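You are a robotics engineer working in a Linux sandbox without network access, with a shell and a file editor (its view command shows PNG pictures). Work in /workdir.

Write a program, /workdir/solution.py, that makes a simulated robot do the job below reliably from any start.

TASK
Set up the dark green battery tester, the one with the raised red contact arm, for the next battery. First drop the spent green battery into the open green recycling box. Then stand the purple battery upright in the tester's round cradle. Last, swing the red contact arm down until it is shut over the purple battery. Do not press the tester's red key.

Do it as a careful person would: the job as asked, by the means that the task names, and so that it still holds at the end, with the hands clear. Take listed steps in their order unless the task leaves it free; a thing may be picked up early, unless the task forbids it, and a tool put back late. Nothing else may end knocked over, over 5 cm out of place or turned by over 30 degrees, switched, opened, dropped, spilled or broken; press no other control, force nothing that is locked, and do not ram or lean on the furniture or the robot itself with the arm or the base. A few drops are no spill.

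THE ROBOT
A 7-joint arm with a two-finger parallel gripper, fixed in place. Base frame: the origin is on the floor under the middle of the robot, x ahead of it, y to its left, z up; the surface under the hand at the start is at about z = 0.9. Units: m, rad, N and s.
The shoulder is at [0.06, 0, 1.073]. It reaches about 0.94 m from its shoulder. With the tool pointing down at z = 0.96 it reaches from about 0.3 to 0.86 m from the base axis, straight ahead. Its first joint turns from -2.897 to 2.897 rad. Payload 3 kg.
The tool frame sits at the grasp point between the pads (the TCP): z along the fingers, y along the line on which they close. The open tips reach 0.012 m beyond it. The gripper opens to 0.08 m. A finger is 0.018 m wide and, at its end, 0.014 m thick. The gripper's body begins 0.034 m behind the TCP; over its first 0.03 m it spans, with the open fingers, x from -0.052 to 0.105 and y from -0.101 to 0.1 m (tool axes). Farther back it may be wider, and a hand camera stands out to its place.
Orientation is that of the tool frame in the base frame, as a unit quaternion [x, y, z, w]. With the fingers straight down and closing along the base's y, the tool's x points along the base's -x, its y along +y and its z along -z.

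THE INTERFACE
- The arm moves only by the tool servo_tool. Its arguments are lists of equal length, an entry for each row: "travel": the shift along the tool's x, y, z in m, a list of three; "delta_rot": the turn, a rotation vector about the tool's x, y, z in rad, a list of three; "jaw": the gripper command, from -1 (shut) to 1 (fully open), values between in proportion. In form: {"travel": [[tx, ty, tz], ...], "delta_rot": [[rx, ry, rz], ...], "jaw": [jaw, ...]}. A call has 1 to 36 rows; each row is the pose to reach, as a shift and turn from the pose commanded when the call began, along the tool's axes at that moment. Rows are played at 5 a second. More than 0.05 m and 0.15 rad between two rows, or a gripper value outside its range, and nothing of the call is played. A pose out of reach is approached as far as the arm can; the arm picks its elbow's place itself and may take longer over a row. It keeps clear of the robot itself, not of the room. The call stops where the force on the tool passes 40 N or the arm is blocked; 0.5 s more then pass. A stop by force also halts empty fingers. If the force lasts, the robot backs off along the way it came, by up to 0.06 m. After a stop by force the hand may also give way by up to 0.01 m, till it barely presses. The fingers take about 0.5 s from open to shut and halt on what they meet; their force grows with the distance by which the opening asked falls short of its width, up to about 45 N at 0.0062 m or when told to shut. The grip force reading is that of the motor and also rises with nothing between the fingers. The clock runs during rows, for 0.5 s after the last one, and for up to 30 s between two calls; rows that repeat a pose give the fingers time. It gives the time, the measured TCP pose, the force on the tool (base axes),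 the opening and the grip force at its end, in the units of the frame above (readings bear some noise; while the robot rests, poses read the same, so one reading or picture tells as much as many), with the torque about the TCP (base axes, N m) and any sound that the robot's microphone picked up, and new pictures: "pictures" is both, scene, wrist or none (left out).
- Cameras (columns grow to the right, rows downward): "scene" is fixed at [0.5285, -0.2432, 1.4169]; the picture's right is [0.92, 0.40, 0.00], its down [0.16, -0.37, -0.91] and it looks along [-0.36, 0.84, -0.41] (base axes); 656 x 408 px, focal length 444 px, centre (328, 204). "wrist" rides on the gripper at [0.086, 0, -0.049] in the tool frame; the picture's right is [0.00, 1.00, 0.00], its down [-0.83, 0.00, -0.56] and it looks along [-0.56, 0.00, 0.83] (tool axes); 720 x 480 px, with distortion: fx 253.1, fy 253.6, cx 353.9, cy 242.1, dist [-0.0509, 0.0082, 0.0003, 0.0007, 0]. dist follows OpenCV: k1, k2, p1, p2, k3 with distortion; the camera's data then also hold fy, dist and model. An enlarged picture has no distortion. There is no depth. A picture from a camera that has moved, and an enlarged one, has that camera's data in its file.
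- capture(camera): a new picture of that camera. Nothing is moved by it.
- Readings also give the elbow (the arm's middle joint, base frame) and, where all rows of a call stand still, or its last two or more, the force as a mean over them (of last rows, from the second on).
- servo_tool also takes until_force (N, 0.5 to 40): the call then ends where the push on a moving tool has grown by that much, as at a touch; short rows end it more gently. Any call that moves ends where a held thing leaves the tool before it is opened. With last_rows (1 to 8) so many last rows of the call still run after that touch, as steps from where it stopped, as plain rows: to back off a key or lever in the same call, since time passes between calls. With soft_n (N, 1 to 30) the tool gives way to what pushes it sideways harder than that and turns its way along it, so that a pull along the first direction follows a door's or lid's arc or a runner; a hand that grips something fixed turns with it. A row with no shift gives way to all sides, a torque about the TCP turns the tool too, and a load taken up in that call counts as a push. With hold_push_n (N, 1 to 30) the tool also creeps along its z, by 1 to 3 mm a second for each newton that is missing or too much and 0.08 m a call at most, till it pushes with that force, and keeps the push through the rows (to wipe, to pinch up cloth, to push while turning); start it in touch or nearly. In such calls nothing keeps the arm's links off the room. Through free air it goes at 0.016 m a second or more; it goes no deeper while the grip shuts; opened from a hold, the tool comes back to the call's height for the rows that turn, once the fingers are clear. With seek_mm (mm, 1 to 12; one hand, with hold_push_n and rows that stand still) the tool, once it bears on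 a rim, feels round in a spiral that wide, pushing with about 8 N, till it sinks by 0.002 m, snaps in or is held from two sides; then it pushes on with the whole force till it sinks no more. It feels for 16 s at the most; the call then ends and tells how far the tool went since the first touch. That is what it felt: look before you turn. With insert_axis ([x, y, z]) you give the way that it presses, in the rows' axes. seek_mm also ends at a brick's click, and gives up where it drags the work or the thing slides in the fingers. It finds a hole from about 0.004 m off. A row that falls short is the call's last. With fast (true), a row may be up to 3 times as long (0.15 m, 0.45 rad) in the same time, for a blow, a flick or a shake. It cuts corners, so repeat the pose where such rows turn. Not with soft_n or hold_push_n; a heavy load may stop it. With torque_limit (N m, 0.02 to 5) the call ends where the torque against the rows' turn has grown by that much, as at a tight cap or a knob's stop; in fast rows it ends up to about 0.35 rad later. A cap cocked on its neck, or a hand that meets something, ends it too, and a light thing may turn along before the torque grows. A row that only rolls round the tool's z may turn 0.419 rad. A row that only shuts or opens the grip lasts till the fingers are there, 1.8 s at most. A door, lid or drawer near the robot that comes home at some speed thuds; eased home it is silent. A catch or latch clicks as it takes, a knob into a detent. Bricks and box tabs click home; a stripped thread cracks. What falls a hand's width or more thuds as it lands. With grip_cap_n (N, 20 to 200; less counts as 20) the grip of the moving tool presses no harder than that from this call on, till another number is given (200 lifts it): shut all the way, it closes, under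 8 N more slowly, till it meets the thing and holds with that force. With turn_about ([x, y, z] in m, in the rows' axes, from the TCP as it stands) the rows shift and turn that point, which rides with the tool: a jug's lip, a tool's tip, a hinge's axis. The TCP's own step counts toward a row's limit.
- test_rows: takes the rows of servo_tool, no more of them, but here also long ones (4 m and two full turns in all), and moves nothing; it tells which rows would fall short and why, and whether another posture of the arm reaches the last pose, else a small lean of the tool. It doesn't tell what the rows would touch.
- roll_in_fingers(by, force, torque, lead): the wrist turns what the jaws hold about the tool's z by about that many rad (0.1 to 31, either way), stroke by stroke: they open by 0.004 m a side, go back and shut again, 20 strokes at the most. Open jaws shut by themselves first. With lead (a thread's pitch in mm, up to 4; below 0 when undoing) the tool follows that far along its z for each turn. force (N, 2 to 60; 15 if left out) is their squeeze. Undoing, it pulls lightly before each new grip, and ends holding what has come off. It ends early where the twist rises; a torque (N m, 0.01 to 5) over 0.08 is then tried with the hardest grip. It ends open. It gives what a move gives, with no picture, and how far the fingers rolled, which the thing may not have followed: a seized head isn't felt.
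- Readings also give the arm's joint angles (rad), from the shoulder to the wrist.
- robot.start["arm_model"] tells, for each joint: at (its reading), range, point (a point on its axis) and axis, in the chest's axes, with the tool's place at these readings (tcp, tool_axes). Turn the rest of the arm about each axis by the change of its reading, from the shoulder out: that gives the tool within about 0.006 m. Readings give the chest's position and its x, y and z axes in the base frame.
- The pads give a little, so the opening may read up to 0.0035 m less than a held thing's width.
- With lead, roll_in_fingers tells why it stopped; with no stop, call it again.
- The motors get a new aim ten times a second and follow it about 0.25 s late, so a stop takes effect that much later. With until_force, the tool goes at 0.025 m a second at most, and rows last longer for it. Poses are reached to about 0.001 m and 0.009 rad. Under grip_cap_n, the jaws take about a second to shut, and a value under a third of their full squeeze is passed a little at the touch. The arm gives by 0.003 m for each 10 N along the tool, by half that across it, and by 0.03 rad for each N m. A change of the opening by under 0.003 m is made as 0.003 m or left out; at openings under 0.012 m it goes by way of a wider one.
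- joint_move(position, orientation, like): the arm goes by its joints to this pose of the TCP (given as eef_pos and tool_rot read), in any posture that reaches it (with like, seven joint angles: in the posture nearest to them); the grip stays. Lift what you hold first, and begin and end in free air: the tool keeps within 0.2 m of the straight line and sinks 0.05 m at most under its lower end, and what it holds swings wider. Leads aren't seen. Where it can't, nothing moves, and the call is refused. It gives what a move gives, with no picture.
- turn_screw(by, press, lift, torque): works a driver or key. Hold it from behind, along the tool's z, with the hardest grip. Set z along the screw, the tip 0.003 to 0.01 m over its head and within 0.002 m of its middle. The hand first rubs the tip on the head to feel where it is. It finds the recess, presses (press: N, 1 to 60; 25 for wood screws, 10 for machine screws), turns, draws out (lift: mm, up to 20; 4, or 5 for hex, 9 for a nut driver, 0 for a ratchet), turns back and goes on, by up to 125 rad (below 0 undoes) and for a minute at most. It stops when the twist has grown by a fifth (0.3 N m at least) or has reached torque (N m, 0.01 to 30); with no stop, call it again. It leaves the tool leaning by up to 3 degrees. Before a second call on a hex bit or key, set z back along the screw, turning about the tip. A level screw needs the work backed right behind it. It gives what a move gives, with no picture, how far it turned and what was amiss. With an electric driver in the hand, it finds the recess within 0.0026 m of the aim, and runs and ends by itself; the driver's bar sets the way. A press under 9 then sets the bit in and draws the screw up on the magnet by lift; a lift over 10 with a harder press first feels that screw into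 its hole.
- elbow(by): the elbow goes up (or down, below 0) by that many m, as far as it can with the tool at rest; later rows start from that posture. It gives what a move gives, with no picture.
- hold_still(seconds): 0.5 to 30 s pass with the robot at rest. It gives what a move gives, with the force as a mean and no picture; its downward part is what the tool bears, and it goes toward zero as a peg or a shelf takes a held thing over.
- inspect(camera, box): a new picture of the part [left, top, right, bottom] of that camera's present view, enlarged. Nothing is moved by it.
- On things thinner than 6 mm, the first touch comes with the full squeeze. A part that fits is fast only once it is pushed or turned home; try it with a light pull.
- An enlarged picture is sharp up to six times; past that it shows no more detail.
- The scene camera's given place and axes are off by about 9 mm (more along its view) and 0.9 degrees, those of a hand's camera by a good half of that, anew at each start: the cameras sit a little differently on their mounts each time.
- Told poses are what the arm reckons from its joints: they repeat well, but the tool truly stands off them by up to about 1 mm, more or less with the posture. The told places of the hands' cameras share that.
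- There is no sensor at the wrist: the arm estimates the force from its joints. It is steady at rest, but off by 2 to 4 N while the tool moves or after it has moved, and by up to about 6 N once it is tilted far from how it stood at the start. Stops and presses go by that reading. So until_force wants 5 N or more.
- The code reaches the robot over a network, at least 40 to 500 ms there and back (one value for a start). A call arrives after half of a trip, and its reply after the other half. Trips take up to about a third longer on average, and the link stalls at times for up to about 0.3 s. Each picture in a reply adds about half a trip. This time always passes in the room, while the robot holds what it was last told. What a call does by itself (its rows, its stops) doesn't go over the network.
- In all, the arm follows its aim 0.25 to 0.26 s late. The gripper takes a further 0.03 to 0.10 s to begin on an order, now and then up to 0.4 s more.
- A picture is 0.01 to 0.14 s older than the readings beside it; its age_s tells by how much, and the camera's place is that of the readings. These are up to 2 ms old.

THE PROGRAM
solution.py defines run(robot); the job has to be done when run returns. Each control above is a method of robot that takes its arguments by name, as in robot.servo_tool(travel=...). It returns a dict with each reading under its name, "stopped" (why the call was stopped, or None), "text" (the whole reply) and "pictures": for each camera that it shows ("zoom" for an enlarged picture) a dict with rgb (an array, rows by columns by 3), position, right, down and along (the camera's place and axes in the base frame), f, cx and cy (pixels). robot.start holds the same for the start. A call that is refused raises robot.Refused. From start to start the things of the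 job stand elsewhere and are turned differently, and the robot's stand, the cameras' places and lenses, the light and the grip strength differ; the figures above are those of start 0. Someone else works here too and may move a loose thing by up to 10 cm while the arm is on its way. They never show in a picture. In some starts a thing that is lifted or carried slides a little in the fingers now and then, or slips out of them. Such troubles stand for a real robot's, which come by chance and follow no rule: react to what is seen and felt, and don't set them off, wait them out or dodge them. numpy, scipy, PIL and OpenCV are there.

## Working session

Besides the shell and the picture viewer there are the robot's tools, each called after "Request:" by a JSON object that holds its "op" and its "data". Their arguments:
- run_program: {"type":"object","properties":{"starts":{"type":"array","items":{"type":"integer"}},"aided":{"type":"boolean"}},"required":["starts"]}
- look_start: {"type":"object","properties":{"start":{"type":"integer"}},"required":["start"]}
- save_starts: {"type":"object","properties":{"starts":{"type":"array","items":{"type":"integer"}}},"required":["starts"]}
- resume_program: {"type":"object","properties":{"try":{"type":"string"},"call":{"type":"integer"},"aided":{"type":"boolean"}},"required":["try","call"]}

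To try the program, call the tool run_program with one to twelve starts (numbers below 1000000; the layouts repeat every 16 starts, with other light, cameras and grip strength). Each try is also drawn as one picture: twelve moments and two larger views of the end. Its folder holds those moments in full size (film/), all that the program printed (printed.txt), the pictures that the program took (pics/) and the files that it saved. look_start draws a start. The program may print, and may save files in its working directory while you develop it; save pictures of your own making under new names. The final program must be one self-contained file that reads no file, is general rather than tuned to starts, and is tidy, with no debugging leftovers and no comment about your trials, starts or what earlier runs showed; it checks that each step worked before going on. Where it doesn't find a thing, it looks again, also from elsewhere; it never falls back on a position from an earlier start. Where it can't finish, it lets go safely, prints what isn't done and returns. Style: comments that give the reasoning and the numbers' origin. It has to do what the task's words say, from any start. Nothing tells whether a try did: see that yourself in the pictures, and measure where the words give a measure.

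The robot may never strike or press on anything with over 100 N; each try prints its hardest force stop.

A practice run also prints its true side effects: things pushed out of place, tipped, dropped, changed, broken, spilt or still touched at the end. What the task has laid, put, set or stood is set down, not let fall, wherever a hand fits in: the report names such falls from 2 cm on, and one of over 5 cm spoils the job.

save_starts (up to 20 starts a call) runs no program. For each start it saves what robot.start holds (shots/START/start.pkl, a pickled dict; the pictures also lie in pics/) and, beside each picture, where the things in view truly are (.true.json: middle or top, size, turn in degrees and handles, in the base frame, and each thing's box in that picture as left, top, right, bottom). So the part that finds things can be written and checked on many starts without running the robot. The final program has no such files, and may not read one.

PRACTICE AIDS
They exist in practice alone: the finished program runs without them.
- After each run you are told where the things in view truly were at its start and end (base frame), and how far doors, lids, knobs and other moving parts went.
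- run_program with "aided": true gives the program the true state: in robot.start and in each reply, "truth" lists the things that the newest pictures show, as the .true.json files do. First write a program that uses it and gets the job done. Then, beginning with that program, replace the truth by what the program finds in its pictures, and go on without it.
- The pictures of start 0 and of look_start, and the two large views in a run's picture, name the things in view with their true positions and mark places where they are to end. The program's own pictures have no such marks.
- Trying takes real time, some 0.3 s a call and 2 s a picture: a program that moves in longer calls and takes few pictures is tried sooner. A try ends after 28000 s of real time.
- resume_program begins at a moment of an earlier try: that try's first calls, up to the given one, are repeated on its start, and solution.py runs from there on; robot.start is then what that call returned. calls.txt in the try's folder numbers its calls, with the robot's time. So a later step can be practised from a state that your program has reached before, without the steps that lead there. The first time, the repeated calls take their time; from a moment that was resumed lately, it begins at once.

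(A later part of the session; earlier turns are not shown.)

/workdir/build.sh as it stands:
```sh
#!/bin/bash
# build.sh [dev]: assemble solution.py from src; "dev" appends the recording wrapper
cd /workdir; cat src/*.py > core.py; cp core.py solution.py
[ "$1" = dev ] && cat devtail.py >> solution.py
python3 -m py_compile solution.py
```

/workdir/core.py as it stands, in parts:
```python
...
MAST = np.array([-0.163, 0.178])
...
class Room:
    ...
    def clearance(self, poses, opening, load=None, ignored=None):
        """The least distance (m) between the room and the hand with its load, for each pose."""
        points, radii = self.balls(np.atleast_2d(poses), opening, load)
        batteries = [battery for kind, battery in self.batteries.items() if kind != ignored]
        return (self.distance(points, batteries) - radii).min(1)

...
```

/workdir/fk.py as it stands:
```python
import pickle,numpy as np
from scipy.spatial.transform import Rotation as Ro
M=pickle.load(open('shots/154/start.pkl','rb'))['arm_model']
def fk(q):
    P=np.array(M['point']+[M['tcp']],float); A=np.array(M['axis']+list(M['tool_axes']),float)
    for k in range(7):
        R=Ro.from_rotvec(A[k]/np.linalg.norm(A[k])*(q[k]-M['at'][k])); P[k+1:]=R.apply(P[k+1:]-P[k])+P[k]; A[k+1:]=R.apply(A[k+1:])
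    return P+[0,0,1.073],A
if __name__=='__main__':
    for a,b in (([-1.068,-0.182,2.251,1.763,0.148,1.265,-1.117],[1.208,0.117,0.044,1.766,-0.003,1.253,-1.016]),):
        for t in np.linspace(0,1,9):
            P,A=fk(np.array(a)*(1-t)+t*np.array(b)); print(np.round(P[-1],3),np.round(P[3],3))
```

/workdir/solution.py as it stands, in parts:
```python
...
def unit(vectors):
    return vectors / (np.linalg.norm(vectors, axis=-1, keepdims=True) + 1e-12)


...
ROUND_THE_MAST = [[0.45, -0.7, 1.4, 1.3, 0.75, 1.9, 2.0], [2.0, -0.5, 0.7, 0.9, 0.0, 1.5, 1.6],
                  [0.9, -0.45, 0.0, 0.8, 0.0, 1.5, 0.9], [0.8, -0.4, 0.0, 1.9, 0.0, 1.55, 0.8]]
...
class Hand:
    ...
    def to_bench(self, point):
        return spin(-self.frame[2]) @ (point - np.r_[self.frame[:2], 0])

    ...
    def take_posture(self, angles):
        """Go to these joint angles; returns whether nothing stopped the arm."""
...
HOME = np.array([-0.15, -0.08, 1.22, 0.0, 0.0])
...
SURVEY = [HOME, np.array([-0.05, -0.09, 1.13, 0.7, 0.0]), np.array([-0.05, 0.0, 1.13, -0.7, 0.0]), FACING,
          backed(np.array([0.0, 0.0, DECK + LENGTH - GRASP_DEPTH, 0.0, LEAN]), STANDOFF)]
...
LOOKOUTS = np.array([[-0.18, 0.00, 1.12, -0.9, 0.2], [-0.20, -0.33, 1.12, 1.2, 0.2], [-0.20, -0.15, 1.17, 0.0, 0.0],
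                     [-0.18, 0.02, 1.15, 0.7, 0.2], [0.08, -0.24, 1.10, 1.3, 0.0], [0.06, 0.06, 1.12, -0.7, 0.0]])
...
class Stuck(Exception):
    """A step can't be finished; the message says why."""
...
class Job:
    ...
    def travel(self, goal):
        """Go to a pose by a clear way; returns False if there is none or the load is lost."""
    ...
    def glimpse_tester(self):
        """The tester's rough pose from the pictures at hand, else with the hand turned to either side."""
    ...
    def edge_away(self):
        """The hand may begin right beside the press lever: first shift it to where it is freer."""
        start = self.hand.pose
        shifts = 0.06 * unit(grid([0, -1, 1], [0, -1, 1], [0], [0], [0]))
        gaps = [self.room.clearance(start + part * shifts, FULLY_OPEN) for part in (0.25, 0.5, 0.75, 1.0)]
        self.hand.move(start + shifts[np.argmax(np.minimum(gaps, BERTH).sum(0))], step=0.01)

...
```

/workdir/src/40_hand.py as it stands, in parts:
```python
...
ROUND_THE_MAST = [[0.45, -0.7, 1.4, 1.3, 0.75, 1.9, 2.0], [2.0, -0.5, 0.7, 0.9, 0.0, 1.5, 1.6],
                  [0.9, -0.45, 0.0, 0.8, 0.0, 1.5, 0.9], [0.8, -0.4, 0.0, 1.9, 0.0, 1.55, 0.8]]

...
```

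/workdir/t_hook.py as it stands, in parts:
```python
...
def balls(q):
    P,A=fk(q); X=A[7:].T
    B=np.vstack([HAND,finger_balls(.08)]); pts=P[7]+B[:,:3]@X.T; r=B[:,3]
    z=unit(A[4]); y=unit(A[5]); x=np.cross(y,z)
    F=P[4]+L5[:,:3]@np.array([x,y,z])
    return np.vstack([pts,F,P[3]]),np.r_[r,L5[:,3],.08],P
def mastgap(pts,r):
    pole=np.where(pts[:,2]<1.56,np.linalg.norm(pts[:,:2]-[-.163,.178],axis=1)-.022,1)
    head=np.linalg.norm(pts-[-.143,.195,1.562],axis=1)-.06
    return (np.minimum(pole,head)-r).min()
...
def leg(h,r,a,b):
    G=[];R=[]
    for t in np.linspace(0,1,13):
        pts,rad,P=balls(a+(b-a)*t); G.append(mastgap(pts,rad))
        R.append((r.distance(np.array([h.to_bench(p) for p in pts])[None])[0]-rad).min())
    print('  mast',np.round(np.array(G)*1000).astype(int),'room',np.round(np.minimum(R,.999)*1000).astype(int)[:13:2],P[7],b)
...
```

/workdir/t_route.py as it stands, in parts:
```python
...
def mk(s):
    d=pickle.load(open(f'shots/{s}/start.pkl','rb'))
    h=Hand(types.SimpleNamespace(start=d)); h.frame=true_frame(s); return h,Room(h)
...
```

Request:
{"op": "save_starts", "data": {"starts": [163,164,165,166,167,168,169,171,172,173,174,175,176,177,178,179,180,181,182,183]}}

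```text
shots/163: start.pkl, pics/000_scene.true.json, pics/000_wrist.true.json
shots/164: start.pkl, pics/000_scene.true.json, pics/000_wrist.true.json
shots/165: start.pkl, pics/000_scene.true.json, pics/000_wrist.true.json
shots/166: start.pkl, pics/000_scene.true.json, pics/000_wrist.true.json
shots/167: start.pkl, pics/000_scene.true.json, pics/000_wrist.true.json
shots/168: start.pkl, pics/000_scene.true.json, pics/000_wrist.true.json
shots/169: start.pkl, pics/000_scene.true.json, pics/000_wrist.true.json
shots/171: start.pkl, pics/000_scene.true.json, pics/000_wrist.true.json
shots/172: start.pkl, pics/000_scene.true.json, pics/000_wrist.true.json
shots/173: start.pkl, pics/000_scene.true.json, pics/000_wrist.true.json
shots/174: start.pkl, pics/000_scene.true.json, pics/000_wrist.true.json
shots/175: start.pkl, pics/000_scene.true.json, pics/000_wrist.true.json
shots/176: start.pkl, pics/000_scene.true.json, pics/000_wrist.true.json
shots/177: start.pkl, pics/000_scene.true.json, pics/000_wrist.true.json
shots/178: start.pkl, pics/000_scene.true.json, pics/000_wrist.true.json
shots/179: start.pkl, pics/000_scene.true.json, pics/000_wrist.true.json
shots/180: start.pkl, pics/000_scene.true.json, pics/000_wrist.true.json
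shots/181: start.pkl, pics/000_scene.true.json, pics/000_wrist.true.json
shots/182: start.pkl, pics/000_scene.true.json, pics/000_wrist.true.json
shots/183: start.pkl, pics/000_scene.true.json, pics/000_wrist.true.json
```

Request:
{"op": "save_starts", "data": {"starts": [184,185,187,188,189,190,191,192,193,194,195,196,197,198,199,200,201,203,204,205]}}

```text
shots/184: start.pkl, pics/000_scene.true.json, pics/000_wrist.true.json
shots/185: start.pkl, pics/000_scene.true.json, pics/000_wrist.true.json
shots/187: start.pkl, pics/000_scene.true.json, pics/000_wrist.true.json
shots/188: start.pkl, pics/000_scene.true.json, pics/000_wrist.true.json
shots/189: start.pkl, pics/000_scene.true.json, pics/000_wrist.true.json
shots/190: start.pkl, pics/000_scene.true.json, pics/000_wrist.true.json
shots/191: start.pkl, pics/000_scene.true.json, pics/000_wrist.true.json
shots/192: start.pkl, pics/000_scene.true.json, pics/000_wrist.true.json
shots/193: start.pkl, pics/000_scene.true.json, pics/000_wrist.true.json
shots/194: start.pkl, pics/000_scene.true.json, pics/000_wrist.true.json
shots/195: start.pkl, pics/000_scene.true.json, pics/000_wrist.true.json
shots/196: start.pkl, pics/000_scene.true.json, pics/000_wrist.true.json
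shots/197: start.pkl, pics/000_scene.true.json, pics/000_wrist.true.json
shots/198: start.pkl, pics/000_scene.true.json, pics/000_wrist.true.json
shots/199: start.pkl, pics/000_scene.true.json, pics/000_wrist.true.json
shots/200: start.pkl, pics/000_scene.true.json, pics/000_wrist.true.json
shots/201: start.pkl, pics/000_scene.true.json, pics/000_wrist.true.json
shots/203: start.pkl, pics/000_scene.true.json, pics/000_wrist.true.json
shots/204: start.pkl, pics/000_scene.true.json, pics/000_wrist.true.json
shots/205: start.pkl, pics/000_scene.true.json, pics/000_wrist.true.json
```

Request:
{"op": "save_starts", "data": {"starts": [206,207,208,209,210,211,212,213,214,215,216,217,219,220,221,222,223,224,225,226]}}

```text
shots/206: start.pkl, pics/000_scene.true.json, pics/000_wrist.true.json
shots/207: start.pkl, pics/000_scene.true.json, pics/000_wrist.true.json
shots/208: start.pkl, pics/000_scene.true.json, pics/000_wrist.true.json
shots/209: start.pkl, pics/000_scene.true.json, pics/000_wrist.true.json
shots/210: start.pkl, pics/000_scene.true.json, pics/000_wrist.true.json
shots/211: start.pkl, pics/000_scene.true.json, pics/000_wrist.true.json
shots/212: start.pkl, pics/000_scene.true.json, pics/000_wrist.true.json
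shots/213: start.pkl, pics/000_scene.true.json, pics/000_wrist.true.json
shots/214: start.pkl, pics/000_scene.true.json, pics/000_wrist.true.json
shots/215: start.pkl, pics/000_scene.true.json, pics/000_wrist.true.json
shots/216: start.pkl, pics/000_scene.true.json, pics/000_wrist.true.json
shots/217: start.pkl, pics/000_scene.true.json, pics/000_wrist.true.json
shots/219: start.pkl, pics/000_scene.true.json, pics/000_wrist.true.json
shots/220: start.pkl, pics/000_scene.true.json, pics/000_wrist.true.json
shots/221: start.pkl, pics/000_scene.true.json, pics/000_wrist.true.json
shots/222: start.pkl, pics/000_scene.true.json, pics/000_wrist.true.json
shots/223: start.pkl, pics/000_scene.true.json, pics/000_wrist.true.json
shots/224: start.pkl, pics/000_scene.true.json, pics/000_wrist.true.json
shots/225: start.pkl, pics/000_scene.true.json, pics/000_wrist.true.json
shots/226: start.pkl, pics/000_scene.true.json, pics/000_wrist.true.json
```

```bash
cd /workdir; ls shots | wc -l; grep -n "hooked\|take_posture\|FOREARM\|range(40)" src/*.py; cat > t_s4.py <<'E'
from t_hook import *
import os
n=0
for s in sorted(int(x) for x in os.listdir('shots') if x.isdigit()):
    if s>226: continue
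    n+=1
    h,r=mk(s); p=h.pose; q=np.array(h.state['joint angles'])
    pts,rad,P=balls(q); g=r.clearance(p,.08)[0]
    L=np.linspace(h.state['elbow'],h.state['eef_pos']); m=np.linalg.norm(L[:,:2]-MAST,axis=1).min()
    if m<.13 or g<.003 or abs(q[2])>1: print(s,s%16,p[:3],'gap %d'%(1000*g),'line %d'%(1000*m),'mast %d'%(1000*mastgap(pts,rad)),np.round(q,2))
print(n)
E
python3 t_s4.py
```

```text
298
src/40_hand.py:149:    def hooked(self):
src/40_hand.py:154:    def take_posture(self, angles):
src/50_room.py:59:FOREARM = [(0.0, -0.012), (0.0, 0.065), (0.08, 0.06), (0.16, 0.04), (0.24, 0.0)]
src/50_room.py:96:        forearm = [end + back * unit(elbow - end) + aside * left for back, aside in FOREARM]
src/60_job.py:165:        if hand.hooked and not all(hand.take_posture(angles) for angles in ROUND_THE_MAST):
src/60_job.py:490:        for _ in range(40):
17 1 [-0.39   0.095  1.249] gap 942 line 52 mast 8 [ 0.63 -1.06  0.71  2.15  0.64  1.86  1.24]
33 1 [-0.323  0.229  1.221] gap 55 line 116 mast -12 [ 1.16 -0.24  0.69  1.89  0.16  1.44  1.82]
42 10 [-0.072  0.282  1.221] gap -9 line 155 mast 42 [1.89 0.05 0.   1.62 0.   1.47 1.89]
51 3 [-0.441  0.097  1.253] gap 942 line 47 mast 4 [ 0.58 -1.1   0.72  2.13  0.66  1.9   1.21]
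84 4 [-0.015 -0.152  1.254] gap -2 line 285 mast 183 [ 0.94 -0.13  0.01  1.75  0.    1.52  0.94]
89 9 [-0.186  0.144  1.27 ] gap -7 line 208 mast 51 [ 1.17 -0.28  0.32  1.84  0.09  1.56  1.48]
104 8 [-0.224  0.154  1.261] gap -1 line 169 mast 20 [ 0.96 -0.26  0.62  1.81  0.16  1.55  1.58]
122 10 [-0.238  0.206  1.22 ] gap -10 line 140 mast 2 [ 1.37 -0.56  0.36  2.2   0.19  1.48  1.66]
131 3 [-0.395  0.2    1.221] gap 186 line 123 mast -7 [ 1.57 -0.31  0.33  2.    0.1   1.44  1.87]
148 4 [-0.305  0.187  1.221] gap 36 line 126 mast -3 [ 1.15 -0.34  0.61  1.98  0.2   1.45  1.71]
154 10 [-0.18   0.314  1.316] gap 40 line 213 mast 39 [ 0.69  0.87  2.13  1.56 -0.78  2.   -3.64]
160 0 [-0.223  0.151  1.271] gap -3 line 163 mast 12 [ 0.83 -0.29  0.72  1.78  0.19  1.58  1.53]
163 3 [-0.35   0.215  1.255] gap 77 line 121 mast -7 [ 0.95 -0.27  0.8   1.79  0.2   1.54  1.73]
182 6 [-0.237  0.165  1.249] gap 0 line 151 mast 13 [ 0.82 -0.31  0.76  1.84  0.21  1.53  1.55]
188 12 [-0.345  0.211  1.255] gap 72 line 119 mast -10 [ 0.87 -0.3   0.86  1.8   0.23  1.55  1.69]
191 15 [-0.146  0.151  1.242] gap -2 line 219 mast 85 [ 1.36 -0.06  0.21  1.7   0.01  1.5   1.57]
195 3 [-0.367  0.244  1.22 ] gap 101 line 121 mast -3 [ 1.14 -0.18  0.73  1.84  0.12  1.44  1.85]
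198 6 [-0.262  0.205  1.251] gap -7 line 138 mast 4 [ 0.8  -0.25  0.88  1.77  0.19  1.53  1.66]
227
```

```bash
cd /workdir; cat > t_hook2.py <<'E'
from t_hook import *
W=ROUND_THE_MAST
for s in (17,51,3018):
    h,r=mk(s); q0=np.array(h.state['joint angles'])
    Q=[q0]+[np.array(w) for w in W]
    for k,(a,b) in enumerate(zip(Q,Q[1:])):
        if s!=51 or k<1:
            leg(h,r,a,b)
            T=np.array([fk(a+(b-a)*t)[0][7] for t in np.linspace(0,1,13)]); d=unit(T[-1]-T[0]); 
            print('   dev',np.linalg.norm(np.cross(T-T[0],d),axis=1).max(), h.to_bench(T[-1]))
E
python3 t_hook2.py; cat > probe_find.py <<'E'

# ---- development probe: only the way to the tester
def _short(s):
    hand = s.hand
    if hand.hooked and not all(hand.take_posture(angles) for angles in ROUND_THE_MAST):
        raise Stuck("caught")
    hand.frame = s.glimpse_tester()
    s.edge_away()
    if not any(s.travel(pose) for pose in [HOME, *LOOKOUTS]):
        raise Stuck("no clear way")
    ok = [s.travel(p) for p in SURVEY[:2]]
    raise Stuck("probe over %s q %s" % (ok, np.round(hand.state["joint angles"], 1)))
Job.find_tester = _short
Job.withdraw = lambda s: None
E
./build.sh dev; cat probe_find.py >> solution.py
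```

```text
  mast [ 8  6 10 19 31 33 34 37 41 45 49 52 56] room [920 920 920 920 920 920 920] [-0.408  0.339  1.293] [ 0.45 -0.7   1.4   1.3   0.75  1.9   2.  ]
   dev 0.04661746722418257 [-0.616  0.338  1.293]
  mast [ 56  83 112 130 145 163 174 173 173 176 180 186 193] room [920 920 920 920 920 920 920] [-0.299 -0.046  1.732] [ 2.  -0.5  0.7  0.9  0.   1.5  1.6]
   dev 0.09110810828046968 [-0.812 -0.011  1.732]
  mast [193 157 131 111  99  93 106 124 133 148 144 143 145] room [920 920 920 920 920 920 920] [0.193 0.168 1.81 ] [ 0.9  -0.45  0.    0.8   0.    1.5   0.9 ]
   dev 0.15307170292721203 [-0.313 -0.208  1.81 ]
  mast [145 137 131 126 124 124 127 131 137 145 154 164 175] room [920 920 920 105  55  26  59] [0.364 0.313 1.308] [ 0.8  -0.4   0.    1.9   0.    1.55  0.8 ]
   dev 0.08232550957040614 [-0.089 -0.226  1.308]
  mast [ 5  4 10 20 31 32 34 37 41 45 49 52 56] room [920 920 920 920 920 920 920] [-0.408  0.339  1.293] [ 0.45 -0.7   1.4   1.3   0.75  1.9   2.  ]
   dev 0.04912532616274328 [-0.666  0.339  1.293]
  mast [ 8 14 22 25 26 28 31 34 38 43 47 52 56] room [22 41 50 63 72 79 86] [-0.408  0.339  1.293] [ 0.45 -0.7   1.4   1.3   0.75  1.9   2.  ]
   dev 0.021397112624787072 [-0.279  0.568  1.293]
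  mast [ 56  83 112 130 145 163 174 173 173 176 180 186 193] room [ 86 356 920 920 920 920 920] [-0.299 -0.046  1.732] [ 2.  -0.5  0.7  0.9  0.   1.5  1.6]
   dev 0.09110810828046968 [-0.664  0.459  1.732]
  mast [193 157 131 111  99  93 106 124 133 148 144 143 145] room [920 920 920 920 920 920 920] [0.193 0.168 1.81 ] [ 0.9  -0.45  0.    0.8   0.    1.5   0.9 ]
   dev 0.15307170292721203 [-0.45  -0.033  1.81 ]
  mast [145 137 131 126 124 124 127 131 137 145 154 164 175] room [920 920 920 420 385 360 341] [0.364 0.313 1.308] [ 0.8  -0.4   0.    1.9   0.    1.55  0.8 ]
   dev 0.08232550957040614 [-0.305 -0.204  1.308]
```

Request:
{"op": "run_program", "data": {"starts": [17,51,3018,682,1274], "aided": true}}

```text
start 17: the program ran to its end; ended at 23 s after 11 calls; force stops 0; side effects: none; picture: runs/047_start17/film.png
truly, at the start (base frame, m): battery middle [0.267, 0.536, 0.965], turned -135.0 degrees; battery recycling box middle [0.486, 0.536, 0.965], turned -45.0 degrees; battery middle [0.228, 0.312, 0.93], turned -177.0 degrees; battery cradle top [0.267, 0.536, 0.935], turned -45.0 degrees; battery tester contact arm middle [0.307, 0.576, 1.052], turned to 105.0 degrees (shut 0.0, open 105.0); soap press lever middle [0.042, 0.65, 1.217], turned to -0.0 degrees (shut 0.0, open 55.0); soap bar middle [0.044, 0.419, 0.913], turned -45.0 degrees; soap bar middle [-0.033, 0.497, 0.913], turned -45.0 degrees; soap press ram middle [0.069, 0.677, 1.051], slid to 0.0 (shut 0.0, open 0.037)
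truly, at the end (base frame, m): battery middle [0.267, 0.536, 0.965], turned -135.0 degrees; battery recycling box middle [0.486, 0.536, 0.965], turned -45.0 degrees; battery middle [0.228, 0.312, 0.93], turned -177.0 degrees; battery cradle top [0.267, 0.536, 0.935], turned -45.0 degrees; battery tester contact arm middle [0.307, 0.576, 1.052], turned to 105.0 degrees (shut 0.0, open 105.0); battery test key middle [0.304, 0.46, 0.942], slid to -0.0 (shut 0.0, open 0.003); light bulb middle [0.38, 0.282, 0.956], turned -135.0 degrees; light bulb middle [0.437, 0.225, 0.956], turned -135.0 degrees; soap bar middle [0.044, 0.419, 0.913], turned -45.0 degrees; soap press ram middle [0.069, 0.677, 1.051], slid to 0.0 (shut 0.0, open 0.037); soap press lever middle [0.042, 0.65, 1.217], turned to -0.0 degrees (shut 0.0, open 55.0); soap press punch middle [0.069, 0.677, 1.001], slid to -0.0 (shut 0.0, open 0.01); bulb test key middle [0.55, 0.274, 0.957], slid to -0.0 (shut 0.0, open 0.003); light bulb middle [0.494, 0.168, 0.956], turned -135.0 degrees; soap bar middle [-0.033, 0.497, 0.913], turned -45.0 degrees
truly, parts that move: battery tester contact arm turns from 0 (shut) to 105 (open) degrees: 105 at the start, 105 to 105 on the way, 105 at the end; soap press lever turns from 0 (shut) to 55 (open) degrees: -0 at the start, -0 to -0 on the way, -0 at the end; soap press ram slides from 0 (shut) to 37 (open) mm: 0 at the start, 0 to 0 on the way, 0 at the end; battery test key slides from 0 (shut) to 3 (open) mm: -0 at the start, -0 to -0 on the way, -0 at the end; bulb test key slides from 0 (shut) to 3 (open) mm: -0 at the start, -0 to -0 on the way, -0 at the end; soap press punch slides from 0 (shut) to 10 (open) mm: -0 at the start, -0 to -0 on the way, -0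 at the end
Stopped: probe over [True, True] q [ 1.1 -0.2  0.   2.1  0.   1.2 -0.4].
Not done: find the tester; drop the green battery into the box; stand the purple battery in the cradle; shut the contact arm.

start 51: the program ran to its end; ended at 19 s after 11 calls; force stops 0; side effects: none; picture: runs/047_start51/film.png
truly, at the start (base frame, m): battery middle [0.303, 0.571, 0.965], turned -135.0 degrees; battery recycling box middle [0.494, 0.599, 0.965], turned -45.0 degrees; battery middle [0.11, 0.332, 0.93], turned -135.0 degrees; battery cradle top [0.303, 0.571, 0.935], turned -45.0 degrees; battery tester contact arm middle [0.342, 0.611, 1.052], turned to 105.0 degrees (shut 0.0, open 105.0); soap press lever middle [0.078, 0.686, 1.217], turned to -0.0 degrees (shut 0.0, open 55.0); soap bar middle [0.052, 0.482, 0.913], turned -45.0 degrees; soap bar middle [-0.026, 0.56, 0.913], turned -45.0 degrees
truly, at the end (base frame, m): battery middle [0.303, 0.571, 0.965], turned -135.0 degrees; battery recycling box middle [0.494, 0.599, 0.965], turned -45.0 degrees; battery middle [0.11, 0.332, 0.93], turned -135.0 degrees; battery cradle top [0.303, 0.571, 0.935], turned -45.0 degrees; battery tester contact arm middle [0.342, 0.611, 1.052], turned to 105.0 degrees (shut 0.0, open 105.0); battery test key middle [0.339, 0.495, 0.942], slid to -0.0 (shut 0.0, open 0.003); light bulb middle [0.416, 0.317, 0.956], turned -135.0 degrees; soap press ram middle [0.105, 0.713, 1.051], slid to 0.0 (shut 0.0, open 0.037); soap press lever middle [0.078, 0.686, 1.217], turned to -0.0 degrees (shut 0.0, open 55.0); soap press punch middle [0.105, 0.713, 1.001], slid to -0.0 (shut 0.0, open 0.01); soap bar middle [0.052, 0.482, 0.913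], turned -45.0 degrees; light bulb middle [0.472, 0.26, 0.956], turned -135.0 degrees; soap bar middle [-0.026, 0.56, 0.913], turned -45.0 degrees; duster middle [0.242, 0.902, 1.309], its own corners [[0.16, 0.973, 1.238], [0.306, 0.824, 1.242], [0.319, 0.837, 1.24], [0.175, 0.985, 1.242]], 13% lying open
truly, parts that move: battery tester contact arm turns from 0 (shut) to 105 (open) degrees: 105 at the start, 105 to 105 on the way, 105 at the end; soap press lever turns from 0 (shut) to 55 (open) degrees: -0 at the start, -0 to -0 on the way, -0 at the end; battery test key slides from 0 (shut) to 3 (open) mm: -0 at the start, -0 to -0 on the way, -0 at the end; bulb test key slides from 0 (shut) to 3 (open) mm: -0 at the start, -0 to -0 on the way, -0 at the end; soap press ram slides from 0 (shut) to 37 (open) mm: 0 at the start, 0 to 0 on the way, 0 at the end; soap press punch slides from 0 (shut) to 10 (open) mm: -0 at the start, -0 to -0 on the way, -0 at the end
Stopped: probe over [True, True] q [ 1.  -0.   0.1  1.9  0.   1.2 -0.3].
Not done: find the tester; drop the green battery into the box; stand the purple battery in the cradle; shut the contact arm.

start 3018: the program ran to its end; ended at 20 s after 11 calls; force stops 0; side effects: none; picture: runs/047_start3018/film.png
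truly, at the start (base frame, m): battery middle [0.16, 0.618, 0.965], turned -90.0 degrees; battery recycling box middle [0.157, 0.77, 0.965], turned -2.0 degrees; battery middle [0.418, 0.326, 0.93], turned 58.0 degrees; battery cradle top [0.16, 0.618, 0.935], turned 0.0 degrees; battery tester contact arm middle [0.16, 0.674, 1.052], turned to 105.0 degrees (shut 0.0, open 105.0); soap press lever middle [-0.08, 0.54, 1.217], turned to -0.0 degrees (shut 0.0, open 55.0); soap press ram middle [-0.08, 0.578, 1.051], slid to 0.0 (shut 0.0, open 0.037); soap press punch middle [-0.08, 0.578, 1.001], slid to -0.0 (shut 0.0, open 0.01); engraver start key middle [-0.34, 0.518, 0.977], slid to -0.0 (shut 0.0, open 0.003); soap bar middle [-0.033, 0.378, 0.913], turned 0.0 degrees; engraver quill middle [-0.35, 0.578, 1.014], slid to -0.0 (shut 0.0, open 0.006); engraver head middle [-0.35, 0.639, 1.067], slid to 0.1 (shut -0.05, open 0.105); door plate middle [-0.37, 0.368, 0.901], turned 0.0 degrees; engraver guard middle [-0.45, 0.605, 1.071], turned to -0.0 degrees (shut 0.0, open 95.0); soap bar middle [0.077, 0.378, 0.913], turned 0.0 degrees; duster middle [-0.117, 0.809, 1.309], its own corners [[-0.225, 0.802, 1.238], [-0.016, 0.799, 1.242], [-0.016, 0.817, 1.24], [-0.223, 0.82, 1.242]], 13% lying open
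truly, at the end (base frame, m): battery middle [0.16, 0.618, 0.965], turned -90.0 degrees; battery recycling box middle [0.157, 0.77, 0.965], turned -2.0 degrees; battery middle [0.418, 0.326, 0.93], turned 58.0 degrees; battery cradle top [0.16, 0.618, 0.935], turned 0.0 degrees; battery tester contact arm middle [0.16, 0.674, 1.052], turned to 105.0 degrees (shut 0.0, open 105.0); battery test key middle [0.24, 0.59, 0.942], slid to -0.0 (shut 0.0, open 0.003); light bulb middle [0.42, 0.518, 0.956], turned -90.0 degrees; light bulb middle [0.5, 0.518, 0.956], turned -90.0 degrees; soap press ram middle [-0.08, 0.578, 1.051], slid to 0.0 (shut 0.0, open 0.037); soap bar middle [0.077, 0.378, 0.913], turned 0.0 degrees; bulb test key middle [0.545, 0.633, 0.957], slid to -0.0 (shut 0.0, open 0.003); soap press lever middle [-0.08, 0.54, 1.217], turned to -0.0 degrees (shut 0.0, open 55.0); soap press punch middle [-0.08, 0.578, 1.001], slid to -0.0 (shut 0.0, open 0.01); soap bar middle [-0.033, 0.378, 0.913], turned 0.0 degrees
truly, parts that move: battery tester contact arm turns from 0 (shut) to 105 (open) degrees: 105 at the start, 105 to 105 on the way, 105 at the end; soap press lever turns from 0 (shut) to 55 (open) degrees: -0 at the start, -0 to -0 on the way, -0 at the end; soap press ram slides from 0 (shut) to 37 (open) mm: 0 at the start, 0 to 0 on the way, 0 at the end; soap press punch slides from 0 (shut) to 10 (open) mm: -0 at the start, -0 to -0 on the way, -0 at the end; engraver start key slides from 0 (shut) to 3 (open) mm: -0 at the start, -0 to -0 on the way, -0 at the end; engraver quill slides from 0 (shut) to 6 (open) mm: -0 at the start, -0 to -0 on the way, -0 at the end; engraver head slides from -50 (shut) to 105 (open) mm: 100 at the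 start, 100 to 100 on the way, 100 at the end; engraver guard turns from 0 (shut) to 95 (open) degrees: -0 at the start, -0 to -0 on the way, -0 at the end
Stopped: probe over [True, True] q [ 1.1  0.2  0.2  1.7 -0.   1.3 -1. ].
Not done: find the tester; drop the green battery into the box; stand the purple battery in the cradle; shut the contact arm.

start 682: the program ran to its end; ended at 19 s after 11 calls; force stops 0; side effects: none; picture: runs/047_start682/film.png
truly, at the start (base frame, m): battery middle [0.16, 0.618, 0.965], turned -90.0 degrees; battery recycling box middle [0.157, 0.77, 0.965], turned -2.0 degrees; battery middle [0.418, 0.326, 0.93], turned 58.0 degrees; battery cradle top [0.16, 0.618, 0.935], turned 0.0 degrees; battery tester contact arm middle [0.16, 0.674, 1.052], turned to 105.0 degrees (shut 0.0, open 105.0); soap press lever middle [-0.08, 0.54, 1.217], turned to -0.0 degrees (shut 0.0, open 55.0); soap press ram middle [-0.08, 0.578, 1.051], slid to 0.0 (shut 0.0, open 0.037); soap press punch middle [-0.08, 0.578, 1.001], slid to -0.0 (shut 0.0, open 0.01); soap bar middle [-0.033, 0.378, 0.913], turned 0.0 degrees; engraver start key middle [-0.34, 0.518, 0.977], slid to -0.0 (shut 0.0, open 0.003); engraver head middle [-0.35, 0.639, 1.067], slid to 0.1 (shut -0.05, open 0.105); duster middle [-0.117, 0.809, 1.309], its own corners [[-0.225, 0.802, 1.238], [-0.016, 0.799, 1.242], [-0.016, 0.817, 1.24], [-0.223, 0.82, 1.242]], 13% lying open; soap bar middle [0.077, 0.378, 0.913], turned 0.0 degrees; engraver guard middle [-0.45, 0.605, 1.071], turned to -0.0 degrees (shut 0.0, open 95.0); door plate middle [-0.37, 0.368, 0.901], turned 0.0 degrees
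truly, at the end (base frame, m): battery middle [0.16, 0.618, 0.965], turned -90.0 degrees; battery recycling box middle [0.157, 0.77, 0.965], turned -2.0 degrees; battery middle [0.418, 0.326, 0.93], turned 58.0 degrees; battery cradle top [0.16, 0.618, 0.935], turned 0.0 degrees; battery tester contact arm middle [0.16, 0.674, 1.052], turned to 105.0 degrees (shut 0.0, open 105.0); battery test key middle [0.24, 0.59, 0.942], slid to -0.0 (shut 0.0, open 0.003); light bulb middle [0.42, 0.518, 0.956], turned -90.0 degrees; light bulb middle [0.5, 0.518, 0.956], turned -90.0 degrees; soap bar middle [0.077, 0.378, 0.913], turned 0.0 degrees; soap press ram middle [-0.08, 0.578, 1.051], slid to 0.0 (shut 0.0, open 0.037); soap press lever middle [-0.08, 0.54, 1.217], turned to -0.0 degrees (shut 0.0, open 55.0); soap press punch middle [-0.08, 0.578, 1.001], slid to -0.0 (shut 0.0, open 0.01); soap bar middle [-0.033, 0.378, 0.913], turned 0.0 degrees
truly, parts that move: battery tester contact arm turns from 0 (shut) to 105 (open) degrees: 105 at the start, 105 to 105 on the way, 105 at the end; soap press lever turns from 0 (shut) to 55 (open) degrees: -0 at the start, -0 to -0 on the way, -0 at the end; soap press ram slides from 0 (shut) to 37 (open) mm: 0 at the start, 0 to 0 on the way, 0 at the end; soap press punch slides from 0 (shut) to 10 (open) mm: -0 at the start, -0 to -0 on the way, -0 at the end; engraver start key slides from 0 (shut) to 3 (open) mm: -0 at the start, -0 to -0 on the way, -0 at the end; engraver head slides from -50 (shut) to 105 (open) mm: 100 at the start, 100 to 100 on the way, 100 at the end; engraver guard turns from 0 (shut) to 95 (open) degrees: -0 at the start, -0 to -0 on the way, -0 at the end; engraver word dial turns from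 0 (shut) to 180 (open) degrees: 0 at the start, 0 to 0 on the way, 0 at the end
Stopped: probe over [True, True] q [ 1.1  0.1  0.2  1.7 -0.   1.3 -1. ].
Not done: find the tester; drop the green battery into the box; stand the purple battery in the cradle; shut the contact arm.

start 1274: the program ran to its end; ended at 21 s after 11 calls; force stops 0; side effects: none; picture: runs/047_start1274/film.png
truly, at the start (base frame, m): battery middle [0.16, 0.618, 0.965], turned -90.0 degrees; battery recycling box middle [0.157, 0.77, 0.965], turned -2.0 degrees; battery middle [0.418, 0.326, 0.93], turned 58.0 degrees; battery cradle top [0.16, 0.618, 0.935], turned 0.0 degrees; battery tester contact arm middle [0.16, 0.674, 1.052], turned to 105.0 degrees (shut 0.0, open 105.0); soap press lever middle [-0.08, 0.54, 1.217], turned to -0.0 degrees (shut 0.0, open 55.0); soap press ram middle [-0.08, 0.578, 1.051], slid to 0.0 (shut 0.0, open 0.037); soap press punch middle [-0.08, 0.578, 1.001], slid to -0.0 (shut 0.0, open 0.01); engraver start key middle [-0.34, 0.518, 0.977], slid to -0.0 (shut 0.0, open 0.003); engraver head middle [-0.35, 0.639, 1.067], slid to 0.1 (shut -0.05, open 0.105); soap bar middle [-0.033, 0.378, 0.913], turned 0.0 degrees; engraver guard middle [-0.45, 0.605, 1.071], turned to -0.0 degrees (shut 0.0, open 95.0); door plate middle [-0.37, 0.368, 0.901], turned 0.0 degrees; soap cube middle [-0.259, 0.715, 1.533], turned -1.0 degrees; duster middle [-0.117, 0.809, 1.309], its own corners [[-0.225, 0.802, 1.238], [-0.016, 0.799, 1.242], [-0.016, 0.817, 1.24], [-0.223, 0.82, 1.242]], 13% lying open; soap bar middle [0.077, 0.378, 0.913], turned 0.0 degrees
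truly, at the end (base frame, m): battery middle [0.16, 0.618, 0.965], turned -90.0 degrees; battery recycling box middle [0.157, 0.77, 0.965], turned -2.0 degrees; battery middle [0.418, 0.326, 0.93], turned 58.0 degrees; battery cradle top [0.16, 0.618, 0.935], turned 0.0 degrees; battery tester contact arm middle [0.16, 0.674, 1.052], turned to 105.0 degrees (shut 0.0, open 105.0); battery test key middle [0.24, 0.59, 0.942], slid to -0.0 (shut 0.0, open 0.003); light bulb middle [0.42, 0.518, 0.956], turned -90.0 degrees; light bulb middle [0.5, 0.518, 0.956], turned -90.0 degrees; soap bar middle [0.077, 0.378, 0.913], turned 0.0 degrees; soap press ram middle [-0.08, 0.578, 1.051], slid to 0.0 (shut 0.0, open 0.037); soap press punch middle [-0.08, 0.578, 1.001], slid to -0.0 (shut 0.0, open 0.01); light bulb middle [0.58, 0.518, 0.956], turned -90.0 degrees; soap bar middle [-0.033, 0.378, 0.913], turned 0.0 degrees
truly, parts that move: battery tester contact arm turns from 0 (shut) to 105 (open) degrees: 105 at the start, 105 to 105 on the way, 105 at the end; soap press lever turns from 0 (shut) to 55 (open) degrees: -0 at the start, -0 to -0 on the way, -0 at the end; soap press ram slides from 0 (shut) to 37 (open) mm: 0 at the start, 0 to 0 on the way, 0 at the end; soap press punch slides from 0 (shut) to 10 (open) mm: -0 at the start, -0 to -0 on the way, -0 at the end; engraver start key slides from 0 (shut) to 3 (open) mm: -0 at the start, -0 to -0 on the way, -0 at the end; engraver head slides from -50 (shut) to 105 (open) mm: 100 at the start, 100 to 100 on the way, 100 at the end; engraver guard turns from 0 (shut) to 95 (open) degrees: -0 at the start, -0 to -0 on the way, -0 at the end; engraver word dial turns from 0 (shut) to 180 (open) degrees: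 0 at the start, 0 to 0 on the way, 0 at the end
Stopped: probe over [True, True] q [ 1.1  0.1  0.1  1.8 -0.   1.3 -1. ].
Not done: find the tester; drop the green battery into the box; stand the purple battery in the cradle; shut the contact arm.
```

```bash
cd /workdir; sed -i 's/\[0.8, -0.4, 0.0, 1.9, 0.0, 1.55, 0.8\]\]/[0.8, -0.7, 0.0, 2.1, 0.0, 1.65, 0.8]]/' src/40_hand.py; ./build.sh dev; python3 t_hook2.py | sed -n 7,8p; cat probe_find.py >> solution.py
```

```text
  mast [145 139 133 128 124 122 121 121 122 124 127 132 139] room [920 920 920 920 920 920 920] [0.29  0.237 1.316] [ 0.8  -0.7   0.    2.1   0.    1.65  0.8 ]
   dev 0.07122720706923982 [-0.195 -0.228  1.316]
```

Request:
{"op": "run_program", "data": {"starts": [33,131,163,198,3034,394,1226,954,89,160,842,42], "aided": true}}

```text
start 33: the program ran to its end; ended at 8 s after 7 calls; force stops 0; side effects: none; picture: runs/048_start33/film.png
truly, at the start (base frame, m): battery middle [0.267, 0.536, 0.965], turned -135.0 degrees; battery recycling box middle [0.486, 0.536, 0.965], turned -45.0 degrees; battery middle [0.228, 0.312, 0.93], turned -177.0 degrees; battery cradle top [0.267, 0.536, 0.935], turned -45.0 degrees; battery tester contact arm middle [0.307, 0.576, 1.052], turned to 105.0 degrees (shut 0.0, open 105.0); soap press lever middle [0.042, 0.65, 1.217], turned to -0.0 degrees (shut 0.0, open 55.0); soap bar middle [-0.033, 0.497, 0.913], turned -45.0 degrees; soap press ram middle [0.069, 0.677, 1.051], slid to 0.0 (shut 0.0, open 0.037); soap bar middle [0.044, 0.419, 0.913], turned -45.0 degrees; soap press punch middle [0.069, 0.677, 1.001], slid to -0.0 (shut 0.0, open 0.01); engraver start key middle [-0.157, 0.819, 0.977], slid to -0.0 (shut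 0.0, open 0.003); door plate middle [-0.284, 0.734, 0.901], turned -45.0 degrees; engraver quill middle [-0.122, 0.868, 1.014], slid to -0.0 (shut 0.0, open 0.006)
truly, at the end (base frame, m): battery middle [0.267, 0.536, 0.965], turned -135.0 degrees; battery recycling box middle [0.486, 0.536, 0.965], turned -45.0 degrees; battery middle [0.228, 0.312, 0.93], turned -177.0 degrees; battery cradle top [0.267, 0.536, 0.935], turned -45.0 degrees; battery tester contact arm middle [0.307, 0.576, 1.052], turned to 105.0 degrees (shut 0.0, open 105.0); battery test key middle [0.304, 0.46, 0.942], slid to -0.0 (shut 0.0, open 0.003); light bulb middle [0.38, 0.282, 0.956], turned -135.0 degrees; light bulb middle [0.437, 0.225, 0.956], turned -135.0 degrees; soap bar middle [0.044, 0.419, 0.913], turned -45.0 degrees; soap press ram middle [0.069, 0.677, 1.051], slid to 0.0 (shut 0.0, open 0.037); soap press lever middle [0.042, 0.65, 1.217], turned to -0.0 degrees (shut 0.0, open 55.0); soap press punch middle [0.069, 0.677, 1.001], slid to -0.0 (shut 0.0, open 0.01); bulb test key middle [0.55, 0.274, 0.957], slid to -0.0 (shut 0.0, open 0.003); light bulb middle [0.494, 0.168, 0.956], turned -135.0 degrees; soap bar middle [-0.033, 0.497, 0.913], turned -45.0 degrees
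truly, parts that move: battery tester contact arm turns from 0 (shut) to 105 (open) degrees: 105 at the start, 105 to 105 on the way, 105 at the end; soap press lever turns from 0 (shut) to 55 (open) degrees: -0 at the start, -0 to -0 on the way, -0 at the end; soap press ram slides from 0 (shut) to 37 (open) mm: 0 at the start, 0 to 0 on the way, 0 at the end; soap press punch slides from 0 (shut) to 10 (open) mm: -0 at the start, -0 to -0 on the way, -0 at the end; engraver start key slides from 0 (shut) to 3 (open) mm: -0 at the start, -0 to -0 on the way, -0 at the end; engraver quill slides from 0 (shut) to 6 (open) mm: -0 at the start, -0 to -0 on the way, -0 at the end; battery test key slides from 0 (shut) to 3 (open) mm: -0 at the start, -0 to -0 on the way, -0 at the end; bulb test key slides from 0 (shut) to 3 (open) mm: -0 at the start, -0 to -0 on the way, -0 at the end
Stopped: probe over [True, True] q [ 1.1 -0.2 -0.1  2.1 -0.   1.2 -0.4].
Not done: find the tester; drop the green battery into the box; stand the purple battery in the cradle; shut the contact arm.

start 131: the program ran to its end; ended at 10 s after 7 calls; force stops 0; side effects: none; picture: runs/048_start131/film.png
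truly, at the start (base frame, m): battery middle [0.303, 0.571, 0.965], turned -135.0 degrees; battery recycling box middle [0.494, 0.599, 0.965], turned -45.0 degrees; battery middle [0.11, 0.332, 0.93], turned -135.0 degrees; battery cradle top [0.303, 0.571, 0.935], turned -45.0 degrees; battery tester contact arm middle [0.342, 0.611, 1.052], turned to 105.0 degrees (shut 0.0, open 105.0); soap press lever middle [0.078, 0.686, 1.217], turned to -0.0 degrees (shut 0.0, open 55.0); soap bar middle [-0.025, 0.56, 0.913], turned -45.0 degrees; soap bar middle [0.052, 0.482, 0.913], turned -45.0 degrees; soap press ram middle [0.105, 0.713, 1.051], slid to 0.0 (shut 0.0, open 0.037); soap press punch middle [0.105, 0.713, 1.001], slid to -0.0 (shut 0.0, open 0.01)
truly, at the end (base frame, m): battery middle [0.303, 0.571, 0.965], turned -135.0 degrees; battery recycling box middle [0.494, 0.599, 0.965], turned -45.0 degrees; battery middle [0.11, 0.332, 0.93], turned -135.0 degrees; battery cradle top [0.303, 0.571, 0.935], turned -45.0 degrees; battery tester contact arm middle [0.342, 0.611, 1.052], turned to 105.0 degrees (shut 0.0, open 105.0); battery test key middle [0.339, 0.495, 0.942], slid to -0.0 (shut 0.0, open 0.003); light bulb middle [0.416, 0.317, 0.956], turned -135.0 degrees; soap press ram middle [0.105, 0.713, 1.051], slid to 0.0 (shut 0.0, open 0.037); soap press lever middle [0.078, 0.686, 1.217], turned to -0.0 degrees (shut 0.0, open 55.0); soap bar middle [0.052, 0.482, 0.913], turned -45.0 degrees; soap press punch middle [0.105, 0.713, 1.001], slid to -0.0 (shut 0.0, open 0.01); soap bar middle [-0.025, 0.56, 0.913], turned -45.0 degrees
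truly, parts that move: battery tester contact arm turns from 0 (shut) to 105 (open) degrees: 105 at the start, 105 to 105 on the way, 105 at the end; soap press lever turns from 0 (shut) to 55 (open) degrees: -0 at the start, -0 to -0 on the way, -0 at the end; soap press ram slides from 0 (shut) to 37 (open) mm: 0 at the start, 0 to 0 on the way, 0 at the end; soap press punch slides from 0 (shut) to 10 (open) mm: -0 at the start, -0 to -0 on the way, -0 at the end; battery test key slides from 0 (shut) to 3 (open) mm: -0 at the start, -0 to -0 on the way, -0 at the end; bulb test key slides from 0 (shut) to 3 (open) mm: -0 at the start, -0 to -0 on the way, -0 at the end
Stopped: probe over [True, True] q [ 1.4 -0.1 -0.4  2.  -0.   1.2 -0.3].
Not done: find the tester; drop the green battery into the box; stand the purple battery in the cradle; shut the contact arm.

start 163: the program ran to its end; ended at 10 s after 8 calls; force stops 0; side effects: none; picture: runs/048_start163/film.png
truly, at the start (base frame, m): battery middle [0.303, 0.571, 0.965], turned -135.0 degrees; battery recycling box middle [0.494, 0.599, 0.965], turned -45.0 degrees; battery middle [0.11, 0.332, 0.93], turned -135.0 degrees; battery cradle top [0.303, 0.571, 0.935], turned -45.0 degrees; battery tester contact arm middle [0.342, 0.611, 1.052], turned to 105.0 degrees (shut 0.0, open 105.0); soap press lever middle [0.078, 0.686, 1.217], turned to -0.0 degrees (shut 0.0, open 55.0); soap bar middle [-0.025, 0.56, 0.913], turned -45.0 degrees; soap press ram middle [0.105, 0.713, 1.051], slid to 0.0 (shut 0.0, open 0.037); soap bar middle [0.052, 0.482, 0.913], turned -45.0 degrees; soap press punch middle [0.105, 0.713, 1.001], slid to -0.0 (shut 0.0, open 0.01)
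truly, at the end (base frame, m): battery middle [0.303, 0.571, 0.965], turned -135.0 degrees; battery recycling box middle [0.494, 0.599, 0.965], turned -45.0 degrees; battery middle [0.11, 0.332, 0.93], turned -135.0 degrees; battery cradle top [0.303, 0.571, 0.935], turned -45.0 degrees; battery tester contact arm middle [0.342, 0.611, 1.052], turned to 105.0 degrees (shut 0.0, open 105.0); battery test key middle [0.339, 0.495, 0.942], slid to -0.0 (shut 0.0, open 0.003); light bulb middle [0.416, 0.317, 0.956], turned -135.0 degrees; soap press ram middle [0.105, 0.713, 1.051], slid to 0.0 (shut 0.0, open 0.037); soap press lever middle [0.078, 0.686, 1.217], turned to -0.0 degrees (shut 0.0, open 55.0); soap press punch middle [0.105, 0.713, 1.001], slid to -0.0 (shut 0.0, open 0.01); soap bar middle [0.052, 0.482, 0.913], turned -45.0 degrees; soap bar middle [-0.025, 0.56, 0.913], turned -45.0 degrees
truly, parts that move: battery tester contact arm turns from 0 (shut) to 105 (open) degrees: 105 at the start, 105 to 105 on the way, 105 at the end; soap press lever turns from 0 (shut) to 55 (open) degrees: -0 at the start, -0 to -0 on the way, -0 at the end; soap press ram slides from 0 (shut) to 37 (open) mm: 0 at the start, 0 to 0 on the way, 0 at the end; soap press punch slides from 0 (shut) to 10 (open) mm: -0 at the start, -0 to -0 on the way, -0 at the end; battery test key slides from 0 (shut) to 3 (open) mm: -0 at the start, -0 to -0 on the way, -0 at the end; bulb test key slides from 0 (shut) to 3 (open) mm: -0 at the start, -0 to -0 on the way, -0 at the end
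Stopped: probe over [True, True] q [ 1.3 -0.  -0.3  2.  -0.   1.2 -0.4].
Not done: find the tester; drop the green battery into the box; stand the purple battery in the cradle; shut the contact arm.

start 198: the program ran to its end; ended at 11 s after 7 calls; force stops 0; side effects: none; picture: runs/048_start198/film.png
truly, at the start (base frame, m): battery middle [0.267, 0.536, 0.965], turned -135.0 degrees; battery recycling box middle [0.44, 0.57, 0.965], turned -129.0 degrees; battery middle [0.311, 0.303, 0.93], turned -145.0 degrees; battery cradle top [0.267, 0.536, 0.935], turned -45.0 degrees; battery tester contact arm middle [0.307, 0.576, 1.052], turned to 105.0 degrees (shut 0.0, open 105.0); soap press lever middle [0.042, 0.65, 1.217], turned to -0.0 degrees (shut 0.0, open 55.0); soap press ram middle [0.069, 0.677, 1.051], slid to 0.0 (shut 0.0, open 0.037); soap press punch middle [0.069, 0.677, 1.001], slid to -0.0 (shut 0.0, open 0.01); soap bar middle [-0.012, 0.476, 0.913], turned -45.0 degrees; soap bar middle [-0.09, 0.554, 0.913], turned -45.0 degrees; engraver start key middle [-0.157, 0.819, 0.977], slid to -0.0 (shut 0.0, open 0.003); engraver quill middle [-0.122, 0.868, 1.014], slid to -0.0 (shut 0.0, open 0.006)
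truly, at the end (base frame, m): battery middle [0.267, 0.536, 0.965], turned -135.0 degrees; battery recycling box middle [0.44, 0.57, 0.965], turned -129.0 degrees; battery middle [0.311, 0.303, 0.93], turned -145.0 degrees; battery cradle top [0.267, 0.536, 0.935], turned -45.0 degrees; battery tester contact arm middle [0.307, 0.576, 1.052], turned to 105.0 degrees (shut 0.0, open 105.0); battery test key middle [0.304, 0.46, 0.942], slid to -0.0 (shut 0.0, open 0.003); light bulb middle [0.38, 0.282, 0.956], turned -135.0 degrees; light bulb middle [0.437, 0.225, 0.956], turned -135.0 degrees; soap press ram middle [0.069, 0.677, 1.051], slid to 0.0 (shut 0.0, open 0.037); soap press lever middle [0.042, 0.65, 1.217], turned to -0.0 degrees (shut 0.0, open 55.0); soap press punch middle [0.069, 0.677, 1.001], slid to -0.0 (shut 0.0, open 0.01); soap bar middle [-0.012, 0.476, 0.913], turned -45.0 degrees
truly, parts that move: battery tester contact arm turns from 0 (shut) to 105 (open) degrees: 105 at the start, 105 to 105 on the way, 105 at the end; soap press lever turns from 0 (shut) to 55 (open) degrees: -0 at the start, -0 to -0 on the way, -0 at the end; soap press ram slides from 0 (shut) to 37 (open) mm: 0 at the start, 0 to 0 on the way, 0 at the end; soap press punch slides from 0 (shut) to 10 (open) mm: -0 at the start, -0 to -0 on the way, -0 at the end; engraver start key slides from 0 (shut) to 3 (open) mm: -0 at the start, -0 to -0 on the way, -0 at the end; engraver quill slides from 0 (shut) to 6 (open) mm: -0 at the start, -0 to -0 on the way, -0 at the end; battery test key slides from 0 (shut) to 3 (open) mm: -0 at the start, -0 to -0 on the way, -0 at the end; bulb test key slides from 0 (shut) to 3 (open) mm: -0 at the start, -0 to -0 on the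 way, -0 at the end
Stopped: probe over [True, True] q [ 1.3 -0.2 -0.2  2.1 -0.   1.2 -0.4].
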